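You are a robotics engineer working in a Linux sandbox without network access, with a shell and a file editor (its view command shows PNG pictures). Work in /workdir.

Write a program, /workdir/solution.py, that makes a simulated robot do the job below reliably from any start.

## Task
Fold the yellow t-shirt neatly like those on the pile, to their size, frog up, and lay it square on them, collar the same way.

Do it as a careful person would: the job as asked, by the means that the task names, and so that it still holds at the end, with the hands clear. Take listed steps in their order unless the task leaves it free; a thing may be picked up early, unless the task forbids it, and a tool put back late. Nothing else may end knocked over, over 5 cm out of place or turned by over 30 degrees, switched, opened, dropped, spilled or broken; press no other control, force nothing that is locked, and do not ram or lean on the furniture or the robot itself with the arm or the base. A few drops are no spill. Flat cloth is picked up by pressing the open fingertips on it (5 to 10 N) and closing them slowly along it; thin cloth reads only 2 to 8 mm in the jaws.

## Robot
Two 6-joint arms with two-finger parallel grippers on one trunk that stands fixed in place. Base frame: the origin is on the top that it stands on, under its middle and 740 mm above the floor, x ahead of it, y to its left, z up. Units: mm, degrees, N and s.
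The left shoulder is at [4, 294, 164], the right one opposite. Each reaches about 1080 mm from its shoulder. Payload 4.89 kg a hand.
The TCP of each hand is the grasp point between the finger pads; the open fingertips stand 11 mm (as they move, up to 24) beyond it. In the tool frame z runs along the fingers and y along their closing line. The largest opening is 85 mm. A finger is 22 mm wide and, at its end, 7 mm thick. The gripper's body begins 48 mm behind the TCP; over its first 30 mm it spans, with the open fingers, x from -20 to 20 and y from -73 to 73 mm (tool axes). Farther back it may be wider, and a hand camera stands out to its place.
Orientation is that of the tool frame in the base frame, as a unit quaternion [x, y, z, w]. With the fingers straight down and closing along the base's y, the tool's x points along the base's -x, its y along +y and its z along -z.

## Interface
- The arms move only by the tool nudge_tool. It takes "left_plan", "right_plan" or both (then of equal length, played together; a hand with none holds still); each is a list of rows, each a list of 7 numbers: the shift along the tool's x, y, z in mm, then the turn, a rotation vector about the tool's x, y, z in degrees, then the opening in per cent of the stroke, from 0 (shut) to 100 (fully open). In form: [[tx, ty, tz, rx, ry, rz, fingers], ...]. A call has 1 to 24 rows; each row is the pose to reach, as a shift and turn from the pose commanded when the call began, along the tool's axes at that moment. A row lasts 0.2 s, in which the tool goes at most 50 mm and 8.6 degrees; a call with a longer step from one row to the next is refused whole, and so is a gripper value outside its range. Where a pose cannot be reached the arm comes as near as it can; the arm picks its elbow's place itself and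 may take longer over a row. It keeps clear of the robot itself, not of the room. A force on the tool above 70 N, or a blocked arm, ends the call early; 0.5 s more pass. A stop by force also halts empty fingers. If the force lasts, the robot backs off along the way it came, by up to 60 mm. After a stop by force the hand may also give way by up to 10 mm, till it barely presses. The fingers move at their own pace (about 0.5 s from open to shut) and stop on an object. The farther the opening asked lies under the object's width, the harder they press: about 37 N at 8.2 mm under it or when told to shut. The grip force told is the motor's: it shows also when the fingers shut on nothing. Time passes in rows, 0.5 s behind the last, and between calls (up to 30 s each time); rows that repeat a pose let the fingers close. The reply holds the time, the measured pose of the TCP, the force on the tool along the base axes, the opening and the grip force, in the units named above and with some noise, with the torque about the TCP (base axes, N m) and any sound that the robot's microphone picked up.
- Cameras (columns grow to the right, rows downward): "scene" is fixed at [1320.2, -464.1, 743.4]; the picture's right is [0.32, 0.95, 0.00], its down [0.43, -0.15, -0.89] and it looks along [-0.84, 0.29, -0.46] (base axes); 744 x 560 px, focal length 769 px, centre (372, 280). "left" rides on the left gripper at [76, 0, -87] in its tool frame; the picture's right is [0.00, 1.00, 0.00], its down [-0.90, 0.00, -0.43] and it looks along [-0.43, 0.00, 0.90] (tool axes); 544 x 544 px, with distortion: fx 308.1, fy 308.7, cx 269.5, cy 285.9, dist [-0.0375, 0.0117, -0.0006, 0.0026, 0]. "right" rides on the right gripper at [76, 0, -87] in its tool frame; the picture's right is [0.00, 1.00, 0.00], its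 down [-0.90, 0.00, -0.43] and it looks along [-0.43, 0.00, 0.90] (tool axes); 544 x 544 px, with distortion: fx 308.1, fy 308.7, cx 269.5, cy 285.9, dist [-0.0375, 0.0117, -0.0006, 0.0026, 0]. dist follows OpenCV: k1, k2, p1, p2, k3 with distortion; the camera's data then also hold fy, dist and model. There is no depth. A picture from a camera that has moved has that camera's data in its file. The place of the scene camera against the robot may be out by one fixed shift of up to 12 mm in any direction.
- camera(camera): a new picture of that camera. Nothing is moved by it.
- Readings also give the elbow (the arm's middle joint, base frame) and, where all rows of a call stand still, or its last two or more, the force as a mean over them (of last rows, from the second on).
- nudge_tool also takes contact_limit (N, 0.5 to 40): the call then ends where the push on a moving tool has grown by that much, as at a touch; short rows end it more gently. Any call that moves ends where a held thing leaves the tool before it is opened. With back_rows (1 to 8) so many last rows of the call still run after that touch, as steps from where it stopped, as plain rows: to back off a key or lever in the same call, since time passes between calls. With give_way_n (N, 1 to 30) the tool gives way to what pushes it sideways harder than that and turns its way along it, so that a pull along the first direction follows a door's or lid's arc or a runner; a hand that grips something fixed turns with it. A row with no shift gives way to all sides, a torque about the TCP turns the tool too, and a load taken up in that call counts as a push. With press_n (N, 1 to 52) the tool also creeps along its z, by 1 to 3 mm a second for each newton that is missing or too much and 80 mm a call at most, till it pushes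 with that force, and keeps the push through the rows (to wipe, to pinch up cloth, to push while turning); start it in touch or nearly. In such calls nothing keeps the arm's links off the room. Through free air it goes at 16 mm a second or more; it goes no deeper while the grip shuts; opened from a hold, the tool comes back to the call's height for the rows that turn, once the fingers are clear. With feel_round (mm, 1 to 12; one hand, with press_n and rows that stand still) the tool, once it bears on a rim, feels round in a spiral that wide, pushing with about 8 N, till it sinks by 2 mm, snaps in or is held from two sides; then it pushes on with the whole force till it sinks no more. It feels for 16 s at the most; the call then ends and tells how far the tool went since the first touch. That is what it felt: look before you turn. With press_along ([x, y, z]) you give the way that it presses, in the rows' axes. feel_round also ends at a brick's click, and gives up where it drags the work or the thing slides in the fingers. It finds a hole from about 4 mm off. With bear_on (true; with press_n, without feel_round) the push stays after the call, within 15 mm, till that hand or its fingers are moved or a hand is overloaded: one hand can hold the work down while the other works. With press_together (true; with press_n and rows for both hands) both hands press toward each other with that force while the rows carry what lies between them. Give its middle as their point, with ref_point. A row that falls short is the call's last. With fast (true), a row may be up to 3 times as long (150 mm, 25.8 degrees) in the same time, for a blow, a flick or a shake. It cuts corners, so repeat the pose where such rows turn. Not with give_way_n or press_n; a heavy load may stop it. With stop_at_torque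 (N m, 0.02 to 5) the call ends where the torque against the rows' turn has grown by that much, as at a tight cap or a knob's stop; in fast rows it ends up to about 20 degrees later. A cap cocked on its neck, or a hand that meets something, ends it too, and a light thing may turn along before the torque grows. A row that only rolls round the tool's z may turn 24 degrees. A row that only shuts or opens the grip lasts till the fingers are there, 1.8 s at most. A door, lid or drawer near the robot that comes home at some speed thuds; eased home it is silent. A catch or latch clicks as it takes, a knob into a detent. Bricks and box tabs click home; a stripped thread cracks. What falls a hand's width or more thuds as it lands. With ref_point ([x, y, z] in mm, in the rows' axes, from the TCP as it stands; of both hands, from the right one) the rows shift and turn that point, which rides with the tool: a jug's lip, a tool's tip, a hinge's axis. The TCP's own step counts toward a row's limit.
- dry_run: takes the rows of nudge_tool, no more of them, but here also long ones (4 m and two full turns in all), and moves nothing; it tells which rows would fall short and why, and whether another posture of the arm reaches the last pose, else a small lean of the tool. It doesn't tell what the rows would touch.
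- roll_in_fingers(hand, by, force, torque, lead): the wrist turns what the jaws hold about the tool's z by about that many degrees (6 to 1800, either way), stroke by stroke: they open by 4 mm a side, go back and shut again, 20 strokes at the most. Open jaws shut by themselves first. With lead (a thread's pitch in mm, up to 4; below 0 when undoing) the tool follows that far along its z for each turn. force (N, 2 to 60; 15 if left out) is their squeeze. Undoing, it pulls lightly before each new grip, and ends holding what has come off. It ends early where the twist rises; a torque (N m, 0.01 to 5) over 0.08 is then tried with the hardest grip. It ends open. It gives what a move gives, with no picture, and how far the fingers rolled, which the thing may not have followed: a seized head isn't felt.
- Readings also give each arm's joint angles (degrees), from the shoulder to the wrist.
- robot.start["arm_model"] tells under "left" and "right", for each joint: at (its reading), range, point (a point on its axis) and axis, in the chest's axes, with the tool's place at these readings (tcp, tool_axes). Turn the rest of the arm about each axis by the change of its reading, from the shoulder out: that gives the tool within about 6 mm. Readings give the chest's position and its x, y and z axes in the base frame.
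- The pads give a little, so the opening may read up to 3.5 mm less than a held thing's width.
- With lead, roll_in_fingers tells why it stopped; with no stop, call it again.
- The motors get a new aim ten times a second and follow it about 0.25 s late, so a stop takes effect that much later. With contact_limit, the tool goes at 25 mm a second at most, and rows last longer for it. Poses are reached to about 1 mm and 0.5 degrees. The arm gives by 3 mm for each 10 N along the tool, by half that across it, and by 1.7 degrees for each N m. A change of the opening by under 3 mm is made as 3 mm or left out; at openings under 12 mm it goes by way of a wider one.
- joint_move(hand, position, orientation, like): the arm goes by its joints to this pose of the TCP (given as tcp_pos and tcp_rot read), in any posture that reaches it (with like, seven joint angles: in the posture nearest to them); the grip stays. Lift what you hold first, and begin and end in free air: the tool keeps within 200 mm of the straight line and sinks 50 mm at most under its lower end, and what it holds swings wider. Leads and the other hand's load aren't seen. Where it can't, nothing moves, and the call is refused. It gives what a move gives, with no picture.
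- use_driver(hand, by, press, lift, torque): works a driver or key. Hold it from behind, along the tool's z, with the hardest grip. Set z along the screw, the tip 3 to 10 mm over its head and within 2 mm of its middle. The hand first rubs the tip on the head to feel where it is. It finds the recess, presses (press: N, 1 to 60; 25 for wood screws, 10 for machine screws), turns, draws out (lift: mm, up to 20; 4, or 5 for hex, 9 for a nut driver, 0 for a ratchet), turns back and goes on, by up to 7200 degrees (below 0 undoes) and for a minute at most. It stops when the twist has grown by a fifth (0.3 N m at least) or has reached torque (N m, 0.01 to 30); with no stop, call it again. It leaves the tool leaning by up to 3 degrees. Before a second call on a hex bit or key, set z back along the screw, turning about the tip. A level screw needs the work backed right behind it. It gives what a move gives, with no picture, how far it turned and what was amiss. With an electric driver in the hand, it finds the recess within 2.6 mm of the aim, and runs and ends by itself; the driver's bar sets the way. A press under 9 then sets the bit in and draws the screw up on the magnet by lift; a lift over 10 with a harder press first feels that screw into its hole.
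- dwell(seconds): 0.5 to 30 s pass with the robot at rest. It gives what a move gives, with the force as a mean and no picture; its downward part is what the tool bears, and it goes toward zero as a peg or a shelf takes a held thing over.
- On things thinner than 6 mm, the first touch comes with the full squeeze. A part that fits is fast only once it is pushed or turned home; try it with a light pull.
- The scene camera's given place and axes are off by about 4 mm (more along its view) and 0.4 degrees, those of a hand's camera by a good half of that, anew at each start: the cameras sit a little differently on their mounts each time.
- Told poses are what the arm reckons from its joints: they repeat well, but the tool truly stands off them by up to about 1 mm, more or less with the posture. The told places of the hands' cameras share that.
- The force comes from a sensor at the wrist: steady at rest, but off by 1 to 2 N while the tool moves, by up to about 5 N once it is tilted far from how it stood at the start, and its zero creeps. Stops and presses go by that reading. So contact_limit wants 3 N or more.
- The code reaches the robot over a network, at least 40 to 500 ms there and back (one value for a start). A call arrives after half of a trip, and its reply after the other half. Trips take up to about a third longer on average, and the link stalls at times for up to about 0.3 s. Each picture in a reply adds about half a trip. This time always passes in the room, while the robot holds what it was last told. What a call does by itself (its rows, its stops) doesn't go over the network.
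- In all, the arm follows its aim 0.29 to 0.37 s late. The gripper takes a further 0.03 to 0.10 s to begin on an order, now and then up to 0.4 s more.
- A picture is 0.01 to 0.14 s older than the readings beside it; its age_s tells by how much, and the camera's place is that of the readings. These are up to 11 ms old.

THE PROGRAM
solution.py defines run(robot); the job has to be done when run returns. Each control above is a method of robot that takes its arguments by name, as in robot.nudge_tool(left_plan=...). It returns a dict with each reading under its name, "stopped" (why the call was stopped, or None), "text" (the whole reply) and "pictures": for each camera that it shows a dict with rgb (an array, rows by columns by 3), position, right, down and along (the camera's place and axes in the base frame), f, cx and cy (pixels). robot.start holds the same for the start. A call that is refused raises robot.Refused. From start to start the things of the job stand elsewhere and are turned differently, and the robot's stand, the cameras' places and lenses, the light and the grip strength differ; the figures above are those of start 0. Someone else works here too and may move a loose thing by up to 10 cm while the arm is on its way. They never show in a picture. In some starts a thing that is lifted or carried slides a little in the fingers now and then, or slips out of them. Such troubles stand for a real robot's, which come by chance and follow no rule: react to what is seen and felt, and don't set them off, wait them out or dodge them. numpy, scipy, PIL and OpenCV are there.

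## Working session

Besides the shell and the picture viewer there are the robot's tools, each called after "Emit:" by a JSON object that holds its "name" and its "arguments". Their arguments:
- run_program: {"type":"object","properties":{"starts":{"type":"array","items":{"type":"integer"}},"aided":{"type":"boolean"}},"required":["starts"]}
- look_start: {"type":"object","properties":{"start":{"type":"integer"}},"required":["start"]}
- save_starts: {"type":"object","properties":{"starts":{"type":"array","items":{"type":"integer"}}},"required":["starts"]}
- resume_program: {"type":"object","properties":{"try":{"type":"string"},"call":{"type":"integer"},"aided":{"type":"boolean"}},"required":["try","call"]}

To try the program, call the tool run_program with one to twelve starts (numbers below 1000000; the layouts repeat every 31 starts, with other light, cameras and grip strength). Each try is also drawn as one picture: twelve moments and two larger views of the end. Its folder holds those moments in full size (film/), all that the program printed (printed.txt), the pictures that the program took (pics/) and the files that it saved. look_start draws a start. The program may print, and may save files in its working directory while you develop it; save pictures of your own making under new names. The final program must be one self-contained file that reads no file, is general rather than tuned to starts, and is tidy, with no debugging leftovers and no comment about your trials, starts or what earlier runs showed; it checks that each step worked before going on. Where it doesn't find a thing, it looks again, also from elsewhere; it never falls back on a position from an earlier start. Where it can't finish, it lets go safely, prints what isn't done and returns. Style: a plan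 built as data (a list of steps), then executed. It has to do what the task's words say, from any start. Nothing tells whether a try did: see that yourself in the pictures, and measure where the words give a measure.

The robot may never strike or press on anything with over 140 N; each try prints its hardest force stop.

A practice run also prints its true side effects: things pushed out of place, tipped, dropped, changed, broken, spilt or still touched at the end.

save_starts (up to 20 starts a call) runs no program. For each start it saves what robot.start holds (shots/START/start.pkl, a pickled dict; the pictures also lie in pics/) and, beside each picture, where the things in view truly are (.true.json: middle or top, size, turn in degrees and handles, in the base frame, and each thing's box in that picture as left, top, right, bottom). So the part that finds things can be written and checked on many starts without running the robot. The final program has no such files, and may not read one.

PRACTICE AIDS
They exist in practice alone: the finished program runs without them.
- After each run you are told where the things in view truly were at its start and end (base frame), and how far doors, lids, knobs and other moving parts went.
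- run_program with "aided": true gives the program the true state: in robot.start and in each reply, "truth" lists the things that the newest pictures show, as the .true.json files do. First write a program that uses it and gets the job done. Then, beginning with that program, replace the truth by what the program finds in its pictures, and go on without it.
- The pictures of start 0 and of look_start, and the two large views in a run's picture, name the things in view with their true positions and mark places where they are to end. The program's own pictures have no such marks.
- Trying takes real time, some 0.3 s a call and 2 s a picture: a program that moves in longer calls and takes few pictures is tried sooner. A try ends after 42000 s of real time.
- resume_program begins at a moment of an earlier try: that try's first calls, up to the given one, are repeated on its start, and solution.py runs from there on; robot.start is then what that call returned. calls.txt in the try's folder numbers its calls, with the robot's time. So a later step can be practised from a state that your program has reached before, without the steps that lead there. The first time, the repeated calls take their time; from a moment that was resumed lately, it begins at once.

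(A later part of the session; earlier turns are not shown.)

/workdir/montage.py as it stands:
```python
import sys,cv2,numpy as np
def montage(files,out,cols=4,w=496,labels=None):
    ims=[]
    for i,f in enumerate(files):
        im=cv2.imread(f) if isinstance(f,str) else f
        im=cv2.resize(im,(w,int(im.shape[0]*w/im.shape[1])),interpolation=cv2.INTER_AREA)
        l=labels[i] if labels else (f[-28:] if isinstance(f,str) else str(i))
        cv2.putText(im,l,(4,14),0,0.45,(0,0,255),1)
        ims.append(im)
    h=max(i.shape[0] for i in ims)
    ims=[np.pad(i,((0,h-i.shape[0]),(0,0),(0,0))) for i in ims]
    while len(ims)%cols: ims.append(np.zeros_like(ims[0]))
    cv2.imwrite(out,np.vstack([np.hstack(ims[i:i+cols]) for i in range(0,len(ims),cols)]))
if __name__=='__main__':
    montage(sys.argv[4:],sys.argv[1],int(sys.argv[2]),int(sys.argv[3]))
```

```bash
cd /workdir; for d in runs/006*; do echo $d $(grep -h "^wall" $d/log.txt | awk '{printf "%d ", $2-1798425000}'); done; grep -v "^PIC" runs/006_start0/log.txt | cut -c1-260;  grep -v "^PIC" runs/006_start3/log.txt | cut -c1-330 | tail -5; ls runs/006_start0/pics | grep png | tr '\n' ' '; python3 montage.py view/a.png 5 390 $(for s in 0 1 10 22; do ls runs/006_start$s/pics/*.png | grep -v /000_ | sed -n '3,4p;6p;8,9p'; done)
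```

```text
runs/006_start0 225 1725
runs/006_start1 252 1821
runs/006_start10 250 1526
runs/006_start11 246
runs/006_start18 225 1739
runs/006_start21 226 1705
runs/006_start22 225 1670
runs/006_start24 250
runs/006_start3 251
runs/006_start4 250
runs/006_start6 225 1626
runs/006_start8 222
wall 1798425225.3972797
  t=2.4 real=5.7 right at [ 399.9 -199.8  429.7] err [-0.1  0.2 -0.3] F [0.4, 0.5, -1.0] w 85.2 gf 0.0 q [11.7, -5.0, 0.0, 80.0, 60.5, 87.1, 11.5] stop None
  t=2.4 real=5.7 left at [379.4 230.2 400.2] err [-0.6  0.2  0.2] F [0.6, 0.0, -0.3] w 85.2 gf 0.2 q [8.1, -10.3, 0.0, 88.9, 63.8, 87.9, 8.0] stop None
  t=5.4 real=17.3 right at [311.6 -27.6  37.8] err [-0.4  0.4 -0.2] F [-0.1, -0.3, 0.7] w 38.4 gf 0.2 q [40.7, 12.7, 0.0, 126.9, 139.4, 90.1, 75.6] stop None
  t=10.1 real=199.9 right at [313.  -27.4  28.5] err [ 1.   0.6 -9.5] F [0.2, 0.8, 7.4] w 3.6 gf 26.5 q [40.5, 13.9, 0.0, 127.5, 141.5, 90.0, 75.3] stop None
  t=14.2 real=166.4 right at [ 399.2 -330.   538. ] err [-0.8  0.  -2. ] F [0.3, -0.1, -0.6] w 3.6 gf 26.3 q [-7.6, -14.8, 0.0, 73.2, 58.2, 90.0, 27.6] stop None
  t=19.3 real=211.2 right at [398.9   8.8 117.2] err [-1.1 -1.2 -2.8] F [-0.1, -0.1, -0.5] w 42.8 gf 0.1 q [37.5, 14.2, 0.0, 109.4, 123.4, 90.0, 72.8] stop None
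  t=21.6 real=6.6 right at [ 398.9 -200.3  427.1] err [-1.1 -0.3 -2.9] F [-0.2, 0.5, -1.0] w 85.2 gf 0.2 q [11.5, -5.4, 0.0, 80.8, 60.9, 86.7, 11.4] stop None
  t=21.6 real=6.6 left at [380.1 230.1 400. ] err [0.1 0.1 0. ] F [0.9, 0.1, -0.5] w 85.2 gf 0.0 q [8.2, -10.1, 0.0, 88.8, 63.7, 87.9, 8.0] stop None
  t=24.7 real=33.8 left at [381.1 -37.9  38.6] err [-0.1 -0.3  0.6] F [-0.6, 0.1, 0.2] w 38.0 gf 0.0 q [41.1, 22.7, 0.0, 112.0, 134.7, 90.0, 52.8] stop None
  t=24.7 real=33.8 right at [ 448.8 -378.9   36. ] err [-2.6 -0.8 -2. ] F [-0.2, -0.8, 0.2] w 38.8 gf 0.1 q [-14.0, 3.8, 0.0, 138.4, 141.9, 90.1, -25.3] stop None
  t=32.8 real=544.4 left at [381.4 -37.7  26.7] err [  0.2  -0.1 -11.3] F [0.2, 0.4, 7.0] w 2.8 gf 15.1 q [41.1, 23.9, 0.0, 112.6, 136.6, 90.1, 52.9] stop None
  t=32.8 real=544.4 right at [ 449.3 -379.    29. ] err [-2.1 -0.9 -9. ] F [0.8, -0.4, 6.3] w 2.4 gf 11.8 q [-14.0, 5.0, 0.0, 138.9, 143.8, 90.1, -25.4] stop None
  t=35.7 real=122.7 left at [351.7  34.2 437.2] err [ 1.7  0.3 -2.8] F [-0.2, 0.1, -0.9] w 2.4 gf 14.5 q [36.8, -2.2, 0.0, 78.8, 76.5, 89.9, 36.5] stop None
  t=35.7 real=122.7 right at [ 350.4 -314.3  437.7] err [ 0.4 -0.4 -2.3] F [-0.5, 0.2, -0.4] w 2.0 gf 11.4 q [-5.8, -26.4, 0.0, 96.2, 69.6, 89.9, -5.8] stop None
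  t=38.2 real=73.1 left at [351.7  74.2 436.9] err [ 1.7 -0.8 -3.1] F [-0.3, -0.6, -0.8] w 2.4 gf 14.7 q [32.5, -6.5, 0.0, 82.8, 76.1, 89.9, 32.2] stop None
  t=38.2 real=73.1 right at [ 350.9 -355.8  437.6] err [ 0.9 -0.8 -2.4] F [-0.2, 0.4, -0.3] w 2.4 gf 11.7 q [-14.5, -27.9, 0.0, 96.9, 68.7, 89.8, -14.3] stop None
  t=41.0 real=56.0 left at [243.8  61.4 413.3] err [-276.2  -11.6  293.3] F [-0.6, 0.4, -0.3] w 2.4 gf 14.1 q [43.5, -13.9, 0.0, 92.2, 78.0, 90.2, 43.3] stop stopped in row 5 (left hand): the arm was blocked (forearm on something outside); the commanded pose i
  t=41.0 real=56.0 right at [ 239.9 -354.6  415.6] err [-280.1   -1.6  295.6] F [0.2, 0.0, -0.6] w 2.0 gf 11.0 q [-25.3, -45.7, 0.0, 105.6, 59.8, 89.6, -25.2] stop stopped in row 5 (left hand): the arm was blocked (forearm on something outside); the commanded 
  t=43.5 real=30.2 right at [ 400.2 -201.1  430.3] err [ 0.2 -1.1  0.3] F [0.0, 0.3, -0.8] w 84.8 gf 0.0 q [11.4, -5.0, 0.0, 79.9, 60.2, 86.8, 11.0] stop None
  t=43.5 real=30.2 left at [379.9 230.6 400.4] err [-0.1  0.6  0.4] F [-0.1, -0.3, -0.1] w 84.8 gf 0.1 q [8.0, -10.3, 0.0, 88.9, 63.8, 87.8, 7.5] stop None
wall 1798426725.722425
  t=21.2 real=200.2 right at [399.9   9.4 116.5] err [-0.1 -0.6 -3.5] F [0.3, 0.0, -0.1] w 42.9 gf 0.1 q [37.5, 14.3, 0.0, 109.3, 123.4, 90.0, 88.3] stop None
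  t=23.7 real=8.3 right at [ 399.1 -199.9  426.9] err [-0.9  0.1 -3.1] F [0.3, 0.1, -0.2] w 85.0 gf 0.0 q [11.7, -5.2, 0.0, 80.6, 60.8, 87.0, 11.5] stop None
  t=23.7 real=8.3 left at [380.1 230.1 400. ] err [0.1 0.1 0. ] F [0.1, -0.2, -0.8] w 85.0 gf 0.2 q [7.9, -10.1, 0.0, 88.8, 63.6, 87.7, 7.8] stop None
  t=27.6 real=26.7 left at [383.6 -47.8  38.4] err [-0.6 -0.2  0.4] F [0.1, 0.3, 0.1] w 38.6 gf 0.0 q [41.6, 23.7, 0.0, 110.5, 134.3, 89.9, 51.6] stop None
  t=27.6 real=26.7 right at [ 442.5 -385.9   35.9] err [-2.6 -0.9 -2.1] F [0.1, -0.2, 0.6] w 38.6 gf 0.0 q [-15.2, 2.8, 0.0, 139.5, 142.4, 90.2, -25.3] stop None
000_left.png 000_right.png 000_scene.png 002_right.png 003_left.png 009_scene.png 013_right.png 014_left.png 021_left.png 022_right.png 023_scene.png 026_right.png 027_left.png 029_scene.png 
```

View /workdir/view/a.png

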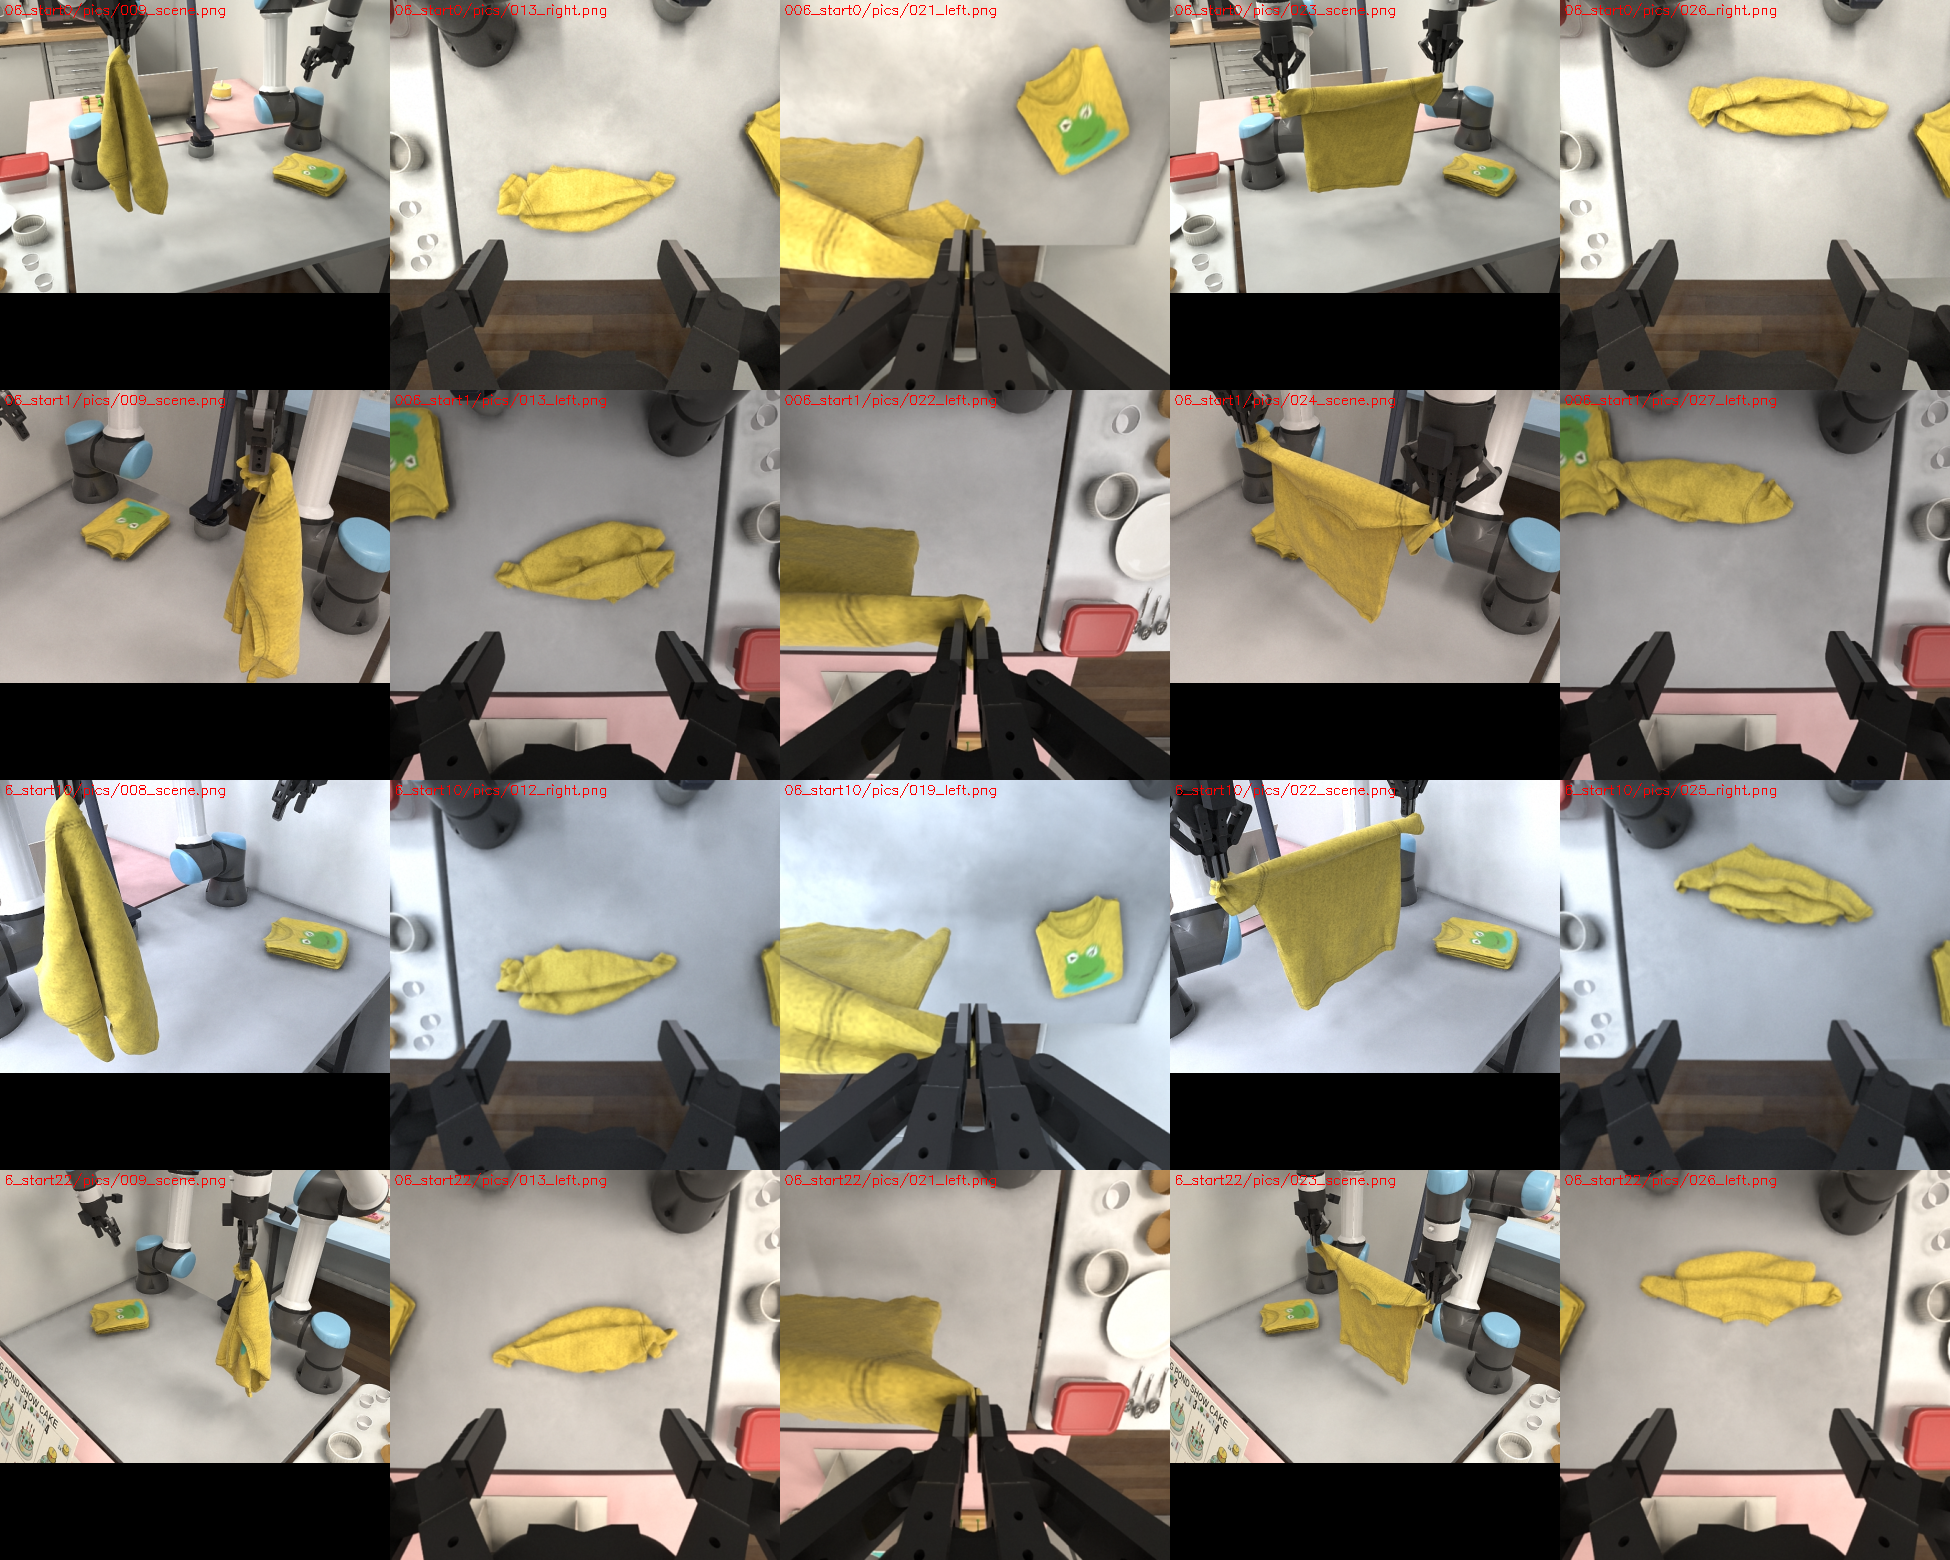

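```bash
cd /workdir; for s in 0 1 6 10 18 21 22; do echo == $s; grep -E "blocked" runs/006_start$s/log.txt | sed 's/err.*q \[/q [/' | cut -c1-220; grep "^PIC scene" runs/006_start$s/log.txt | sed -n 2p | sed 's/.*own_corners/own/' ; done; grep -h "real=" runs/006_start24/log.txt | tail -2 | cut -c1-200; cat runs/006_start1/calls.txt | tr '\n' ';'
```

```text
== 0
  t=41.0 real=56.0 left at [243.8  61.4 413.3] q [43.5, -13.9, 0.0, 92.2, 78.0, 90.2, 43.3] stop stopped in row 5 (left hand): the arm was blocked (forearm on something outside); the commanded pose is now the measured on
  t=41.0 real=56.0 right at [ 239.9 -354.6  415.6] q [-25.3, -45.7, 0.0, 105.6, 59.8, 89.6, -25.2] stop stopped in row 5 (left hand): the arm was blocked (forearm on something outside); the commanded pose is now the meas
own": [[341.0, -24.0, 84.0], [339.0, -309.0, 103.0], [339.0, -372.0, 394.0], [350.0, 75.0, 412.0]], "lies_open": 0.18, "neck": [321.0, -154.0, 358.0]}
== 1
  t=48.6 real=45.0 left at [215.  330.3 412.1] q [-19.0, -47.6, 0.0, 106.1, 57.9, 89.8, -18.7] stop stopped in row 5 (right hand): the arm was blocked (forearm on something outside); the commanded pose is now the measure
  t=48.6 real=45.0 right at [221.4 -46.3 412.2] q [47.4, -13.5, 0.0, 92.1, 78.4, 89.9, 47.2] stop stopped in row 5 (right hand): the arm was blocked (forearm on something outside); the commanded pose is now the measured 
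own": [[326.0, -58.0, 152.0], [352.0, 225.0, 110.0], [351.0, 334.0, 400.0], [353.0, -51.0, 403.0]], "lies_open": 0.16, "neck": [366.0, 143.0, 353.0]}
== 6
  t=37.4 real=63.5 left at [241.9  70.7 416.3] q [42.6, -15.3, 0.0, 92.8, 77.4, 90.0, 42.7] stop stopped in row 5 (left hand): the arm was blocked; the commanded pose is now the measured one
  t=37.4 real=63.5 right at [ 234.2 -351.7  415.6] q [-24.6, -46.3, 0.0, 105.6, 59.4, 89.8, -25.0] stop stopped in row 5 (left hand): the arm was blocked; the commanded pose is now the measured one
own": [[389.0, -50.0, 94.0], [345.0, -326.0, 94.0], [344.0, -360.0, 408.0], [352.0, 73.0, 412.0]], "lies_open": 0.17, "neck": [313.0, -177.0, 378.0]}
== 10
  t=36.6 real=80.3 left at [245.6  62.1 415.3] q [43.1, -14.1, 0.0, 92.2, 78.1, 89.8, 43.1] stop stopped in row 5 (left hand): the arm was blocked (forearm on something outside); the commanded pose is now the measured on
  t=36.6 real=80.3 right at [ 240.5 -352.4  415. ] q [-23.9, -45.5, 0.0, 105.7, 60.4, 89.8, -24.0] stop stopped in row 5 (left hand): the arm was blocked (forearm on something outside); the commanded pose is now the meas
own": [[355.0, 35.0, 144.0], [362.0, -244.0, 103.0], [354.0, -361.0, 404.0], [350.0, 76.0, 417.0]], "lies_open": 0.19, "neck": [321.0, -154.0, 363.0]}
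== 18
  t=45.7 real=58.6 left at [228.6  52.1 414.7] q [46.0, -13.9, 0.0, 92.1, 78.3, 89.9, 45.8] stop stopped in row 6 (left hand): the arm was blocked (forearm on something outside); the commanded pose is now the measured on
  t=45.7 real=58.6 right at [ 220.2 -338.5  413.9] q [-22.3, -47.7, 0.0, 105.9, 57.9, 89.5, -22.6] stop stopped in row 6 (left hand): the arm was blocked (forearm on something outside); the commanded pose is now the meas
own": [[389.0, 34.0, 138.0], [338.0, -254.0, 116.0], [341.0, -340.0, 412.0], [349.0, 55.0, 412.0]], "lies_open": 0.16, "neck": [318.0, -143.0, 355.0]}
== 21
  t=41.1 real=64.3 left at [225.8 346.6 415.6] q [-23.7, -46.9, 0.0, 105.5, 58.1, 90.0, -23.5] stop stopped in row 5 (right hand): the arm was blocked; the commanded pose is now the measured one
  t=41.1 real=64.3 right at [234.9 -61.9 413.5] q [44.4, -14.5, 0.0, 92.6, 77.7, 90.1, 44.3] stop stopped in row 5 (right hand): the arm was blocked; the commanded pose is now the measured one
own": [[318.0, 112.0, 206.0], [318.0, 364.0, 326.0], [354.0, 346.0, 411.0], [356.0, -66.0, 413.0]], "lies_open": 0.24, "neck": [379.0, 114.0, 332.0]}
== 22
  t=38.5 real=86.2 left at [238.6 353.6 415.6] q [-24.6, -45.9, 0.0, 105.7, 60.1, 89.8, -24.3] stop stopped in row 5 (right hand): the arm was blocked; the commanded pose is now the measured one
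  t=38.5 real=86.2 right at [243.9 -61.  413. ] q [43.9, -13.8, 0.0, 92.2, 78.1, 90.7, 44.8] stop stopped in row 5 (right hand): the arm was blocked; the commanded pose is now the measured one
own": [[339.0, 8.0, 90.0], [345.0, 291.0, 88.0], [352.0, 360.0, 403.0], [353.0, -75.0, 417.0]], "lies_open": 0.17, "neck": [381.0, 156.0, 365.0]}
  t=26.6 real=25.4 left at [348.7 380.5  36. ] err [-2.7  0.4 -2. ] F [-1.6, -1.0, 1.6] w 38.8 gf 0.3 q [-19.6, -12.6, 0.0, 152.7, 140.2, 89.9, -8.0] stop None
  t=26.6 real=25.4 right at [419.2  39.7  38.5] err [-0.6  0.1  0.5] F [0.3, 0.2, 0.2] w 38.4 gf 0.0 q [38.7, 25.3, 0.0, 107.7, 132.9, 90.0, 27.4] stop None
1 2.3 s nudge_tool;2 2.7 s camera;3 3.2 s camera;4 6.7 s nudge_tool;5 14.7 s nudge_tool;6 19.3 s nudge_tool;7 19.6 s camera;8 24.9 s nudge_tool;9 27.7 s nudge_tool;10 28.0 s camera;11 28.6 s camera;12 31.9 s nudge_tool;13 40.0 s nudge_tool;14 43.0 s nudge_tool;15 45.1 s nudge_tool;16 45.5 s camera;17 46.0 s camera;18 46.5 s camera;19 48.6 s nudge_tool;20 50.9 s nudge_tool;21 51.2 s camera;22 51.7 s camera;23 52.2 s camera;
```

View /workdir/runs/006_start22/film.png

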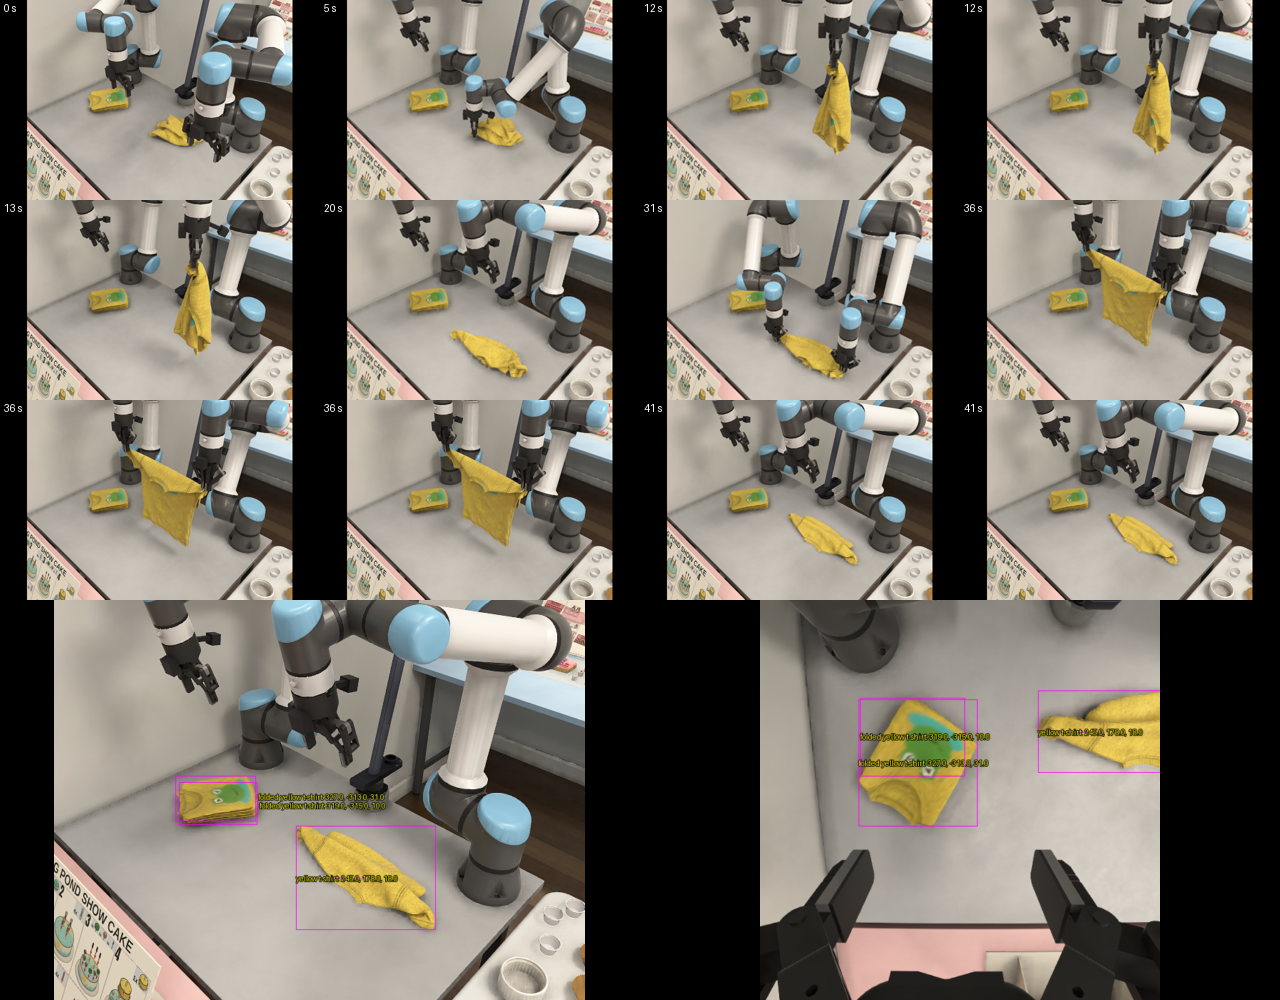

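```bash
cd /workdir; cat > dev/vis0.py <<'E'
import json,cv2,numpy as np,glob,os
def load(png):
    c=json.load(open(png[:-4]+'.json'))
    c={k:(np.array(v) if isinstance(v,list) else v) for k,v in c.items()}
    c['rgb']=cv2.imread(png)[:,:,::-1].copy(); return c
def project(c,P):
    d=np.asarray(P,float)-c['position']; z=d@c['along']; x=d@c['right']/z; y=d@c['down']/z
    if 'dist' in c:
        k1,k2,p1,p2,k3=c['dist']; r=x*x+y*y; g=1+k1*r+k2*r*r+k3*r**3
        x,y=x*g+2*p1*x*y+p2*(r+2*x*x),y*g+p1*(r+2*y*y)+2*p2*x*y
    return np.stack([c['f']*x+c['cx'],c.get('fy',c['f'])*y+c['cy']],-1)
def ortho(c,z=4,x0=0,x1=700,y0=-560,y1=560,s=1.):
    X,Y=np.meshgrid(np.arange(x0,x1,s),np.arange(y0,y1,s),indexing='ij')
    uv=project(c,np.stack([X,Y,np.full_like(X,z)],-1)).astype('f')
    return cv2.remap(c['rgb'],uv[...,0],uv[...,1],cv2.INTER_CUBIC)
E
python3 - <<'E'
import sys; sys.path.insert(0,'dev')
from vis0 import *
from montage import montage
ims=[]
for i in [0,1,10,25,2,16]:
    c=load(f'shots/{i}/pics/000_scene.png'); im=c['rgb'][:,:,::-1].copy()
    for z in range(0,900,50):
        for dx,col in ((0,(0,0,255)),(50,(0,255,0)),(-50,(255,0,0))):
            u=project(c,[dx,0,z]); cv2.circle(im,tuple(map(int,u)),2,col,-1)
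    for x in range(-100,800,50):
        for y in (-550,550): cv2.circle(im,tuple(map(int,np.clip(project(c,[x,y,0]),-5000,5000))),2,(255,0,255),-1)
    ims.append(im)
montage(ims,'view/a.png',3,640)
ims=[]
for r in ['006_start0','006_start1','006_start22','006_start10','006_start3','006_start21']:
    fs=sorted(glob.glob(f'runs/{r}/pics/01[234]_*.png'))[0]
    ims.append(ortho(load(fs),8,250,550,-480 if r[-2:] not in('t1','22','21') else -80,80 if r[-2:] not in('t1','22','21') else 480,0.8)[:,:,::-1].copy())
montage(ims,'view/b.png',2,700)
E
```

```text
(no output)
```

View /workdir/view/a.png

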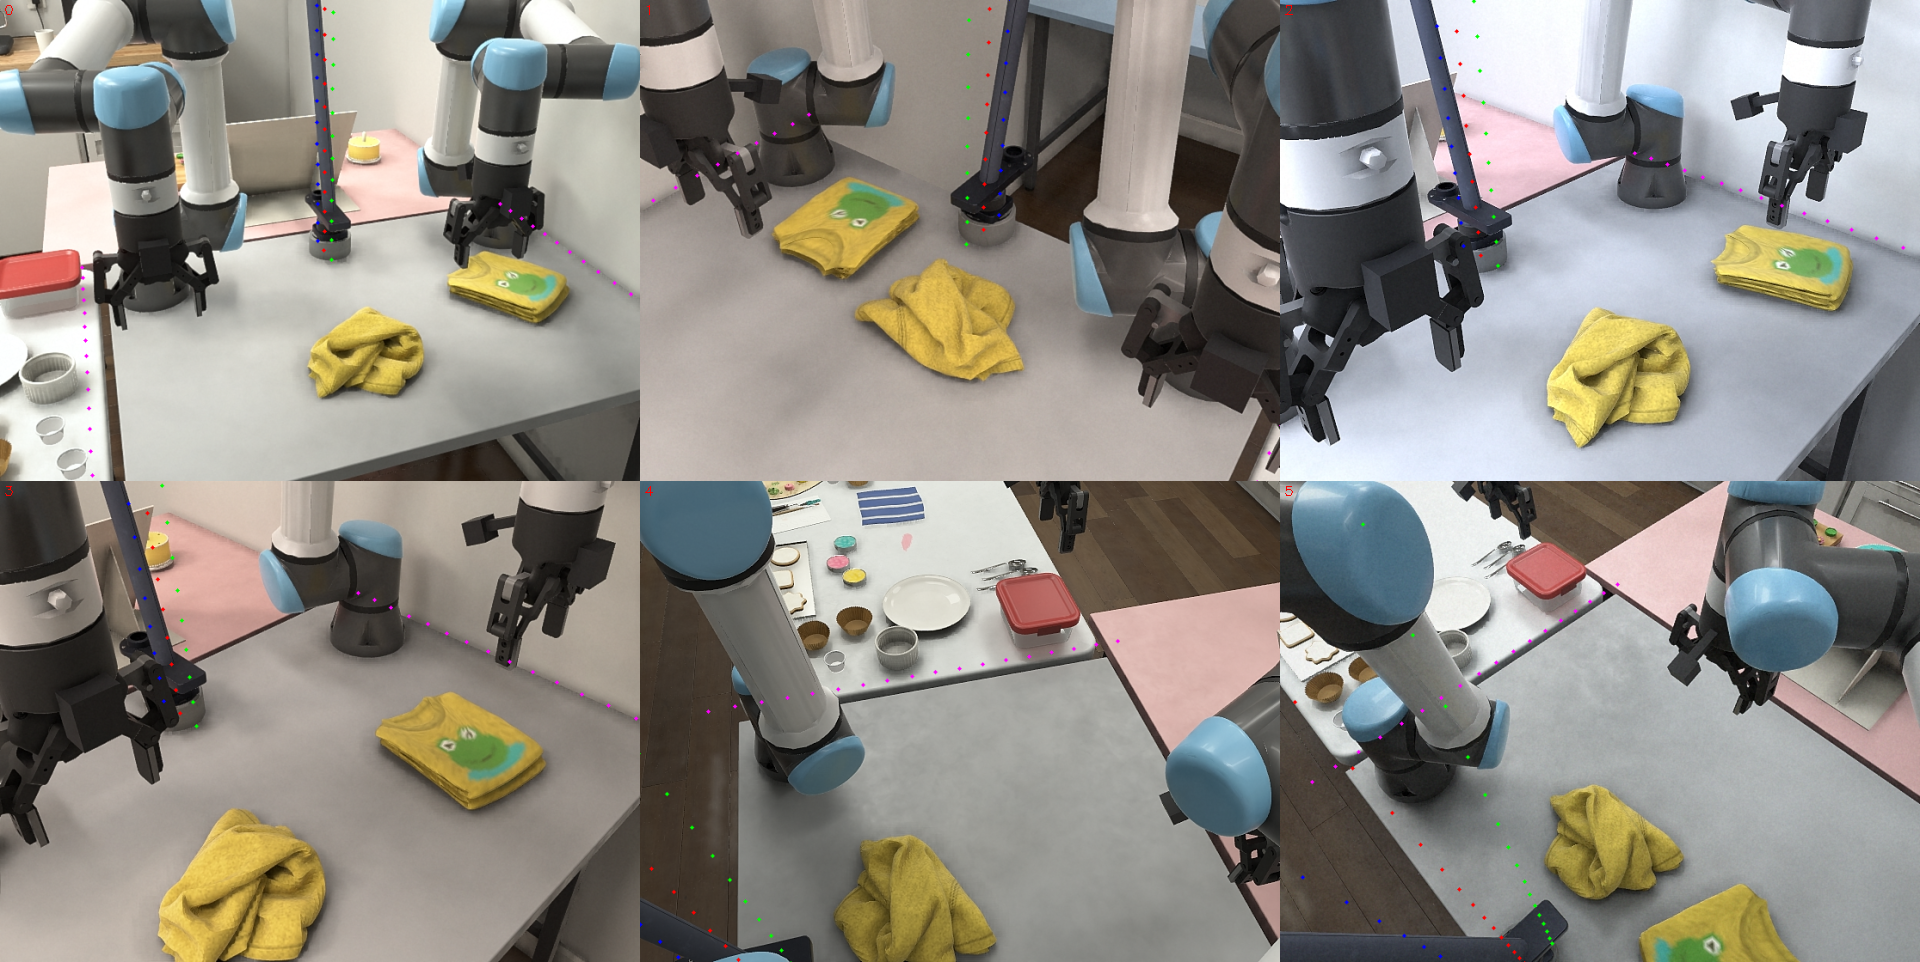

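View /workdir/view/b.png

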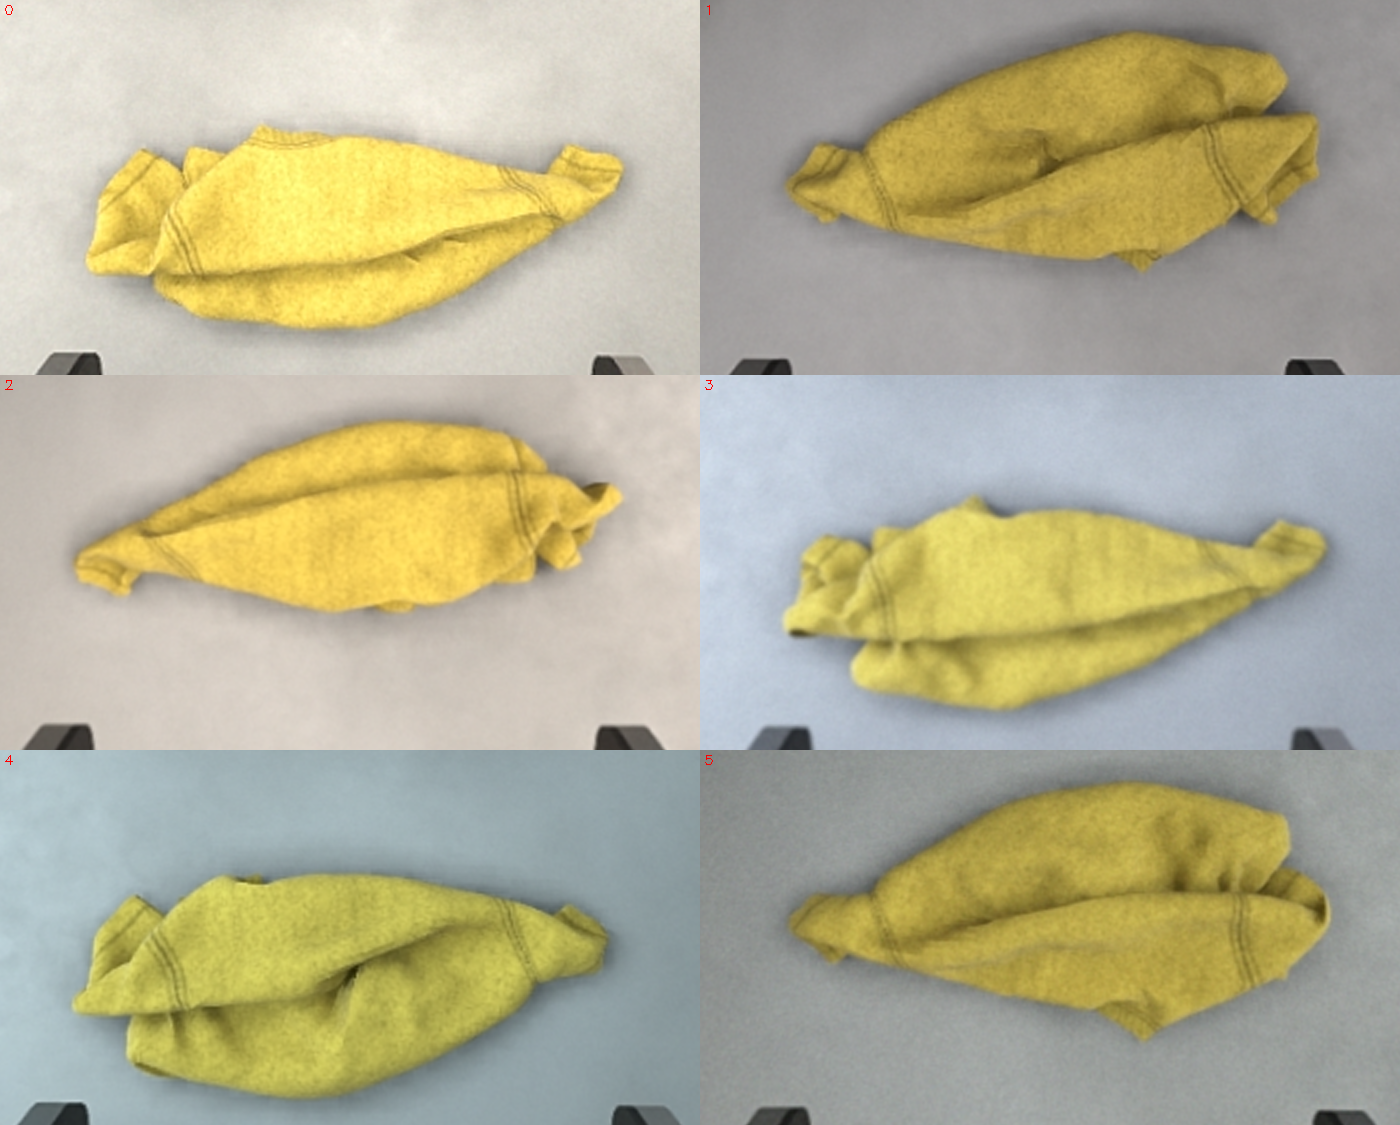

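```bash
cd /workdir; python3 - <<'E'
import sys; sys.path.insert(0,'dev')
from vis0 import *
from montage import montage
ims=[]
for r in ['006_start22','006_start1','006_start21','006_start0','006_start10','006_start18']:
    f=sorted(glob.glob(f'runs/{r}/pics/02[1-5]_scene.png'))[0]
    c=load(f); s=-1 if r[-2:] in('t1','22','21') else 1
    Z,Y=np.meshgrid(np.arange(480,30,-1.),np.arange(-s*140-280,-s*140+280,1.),indexing='ij')
    uv=project(c,np.stack([np.full_like(Z,350),Y,Z],-1)).astype('f')
    ims.append(cv2.remap(c['rgb'],uv[...,0],uv[...,1],cv2.INTER_CUBIC)[:,:,::-1].copy())
montage(ims,'view/a.png',3,560)
E
```

```text
(no output)
```

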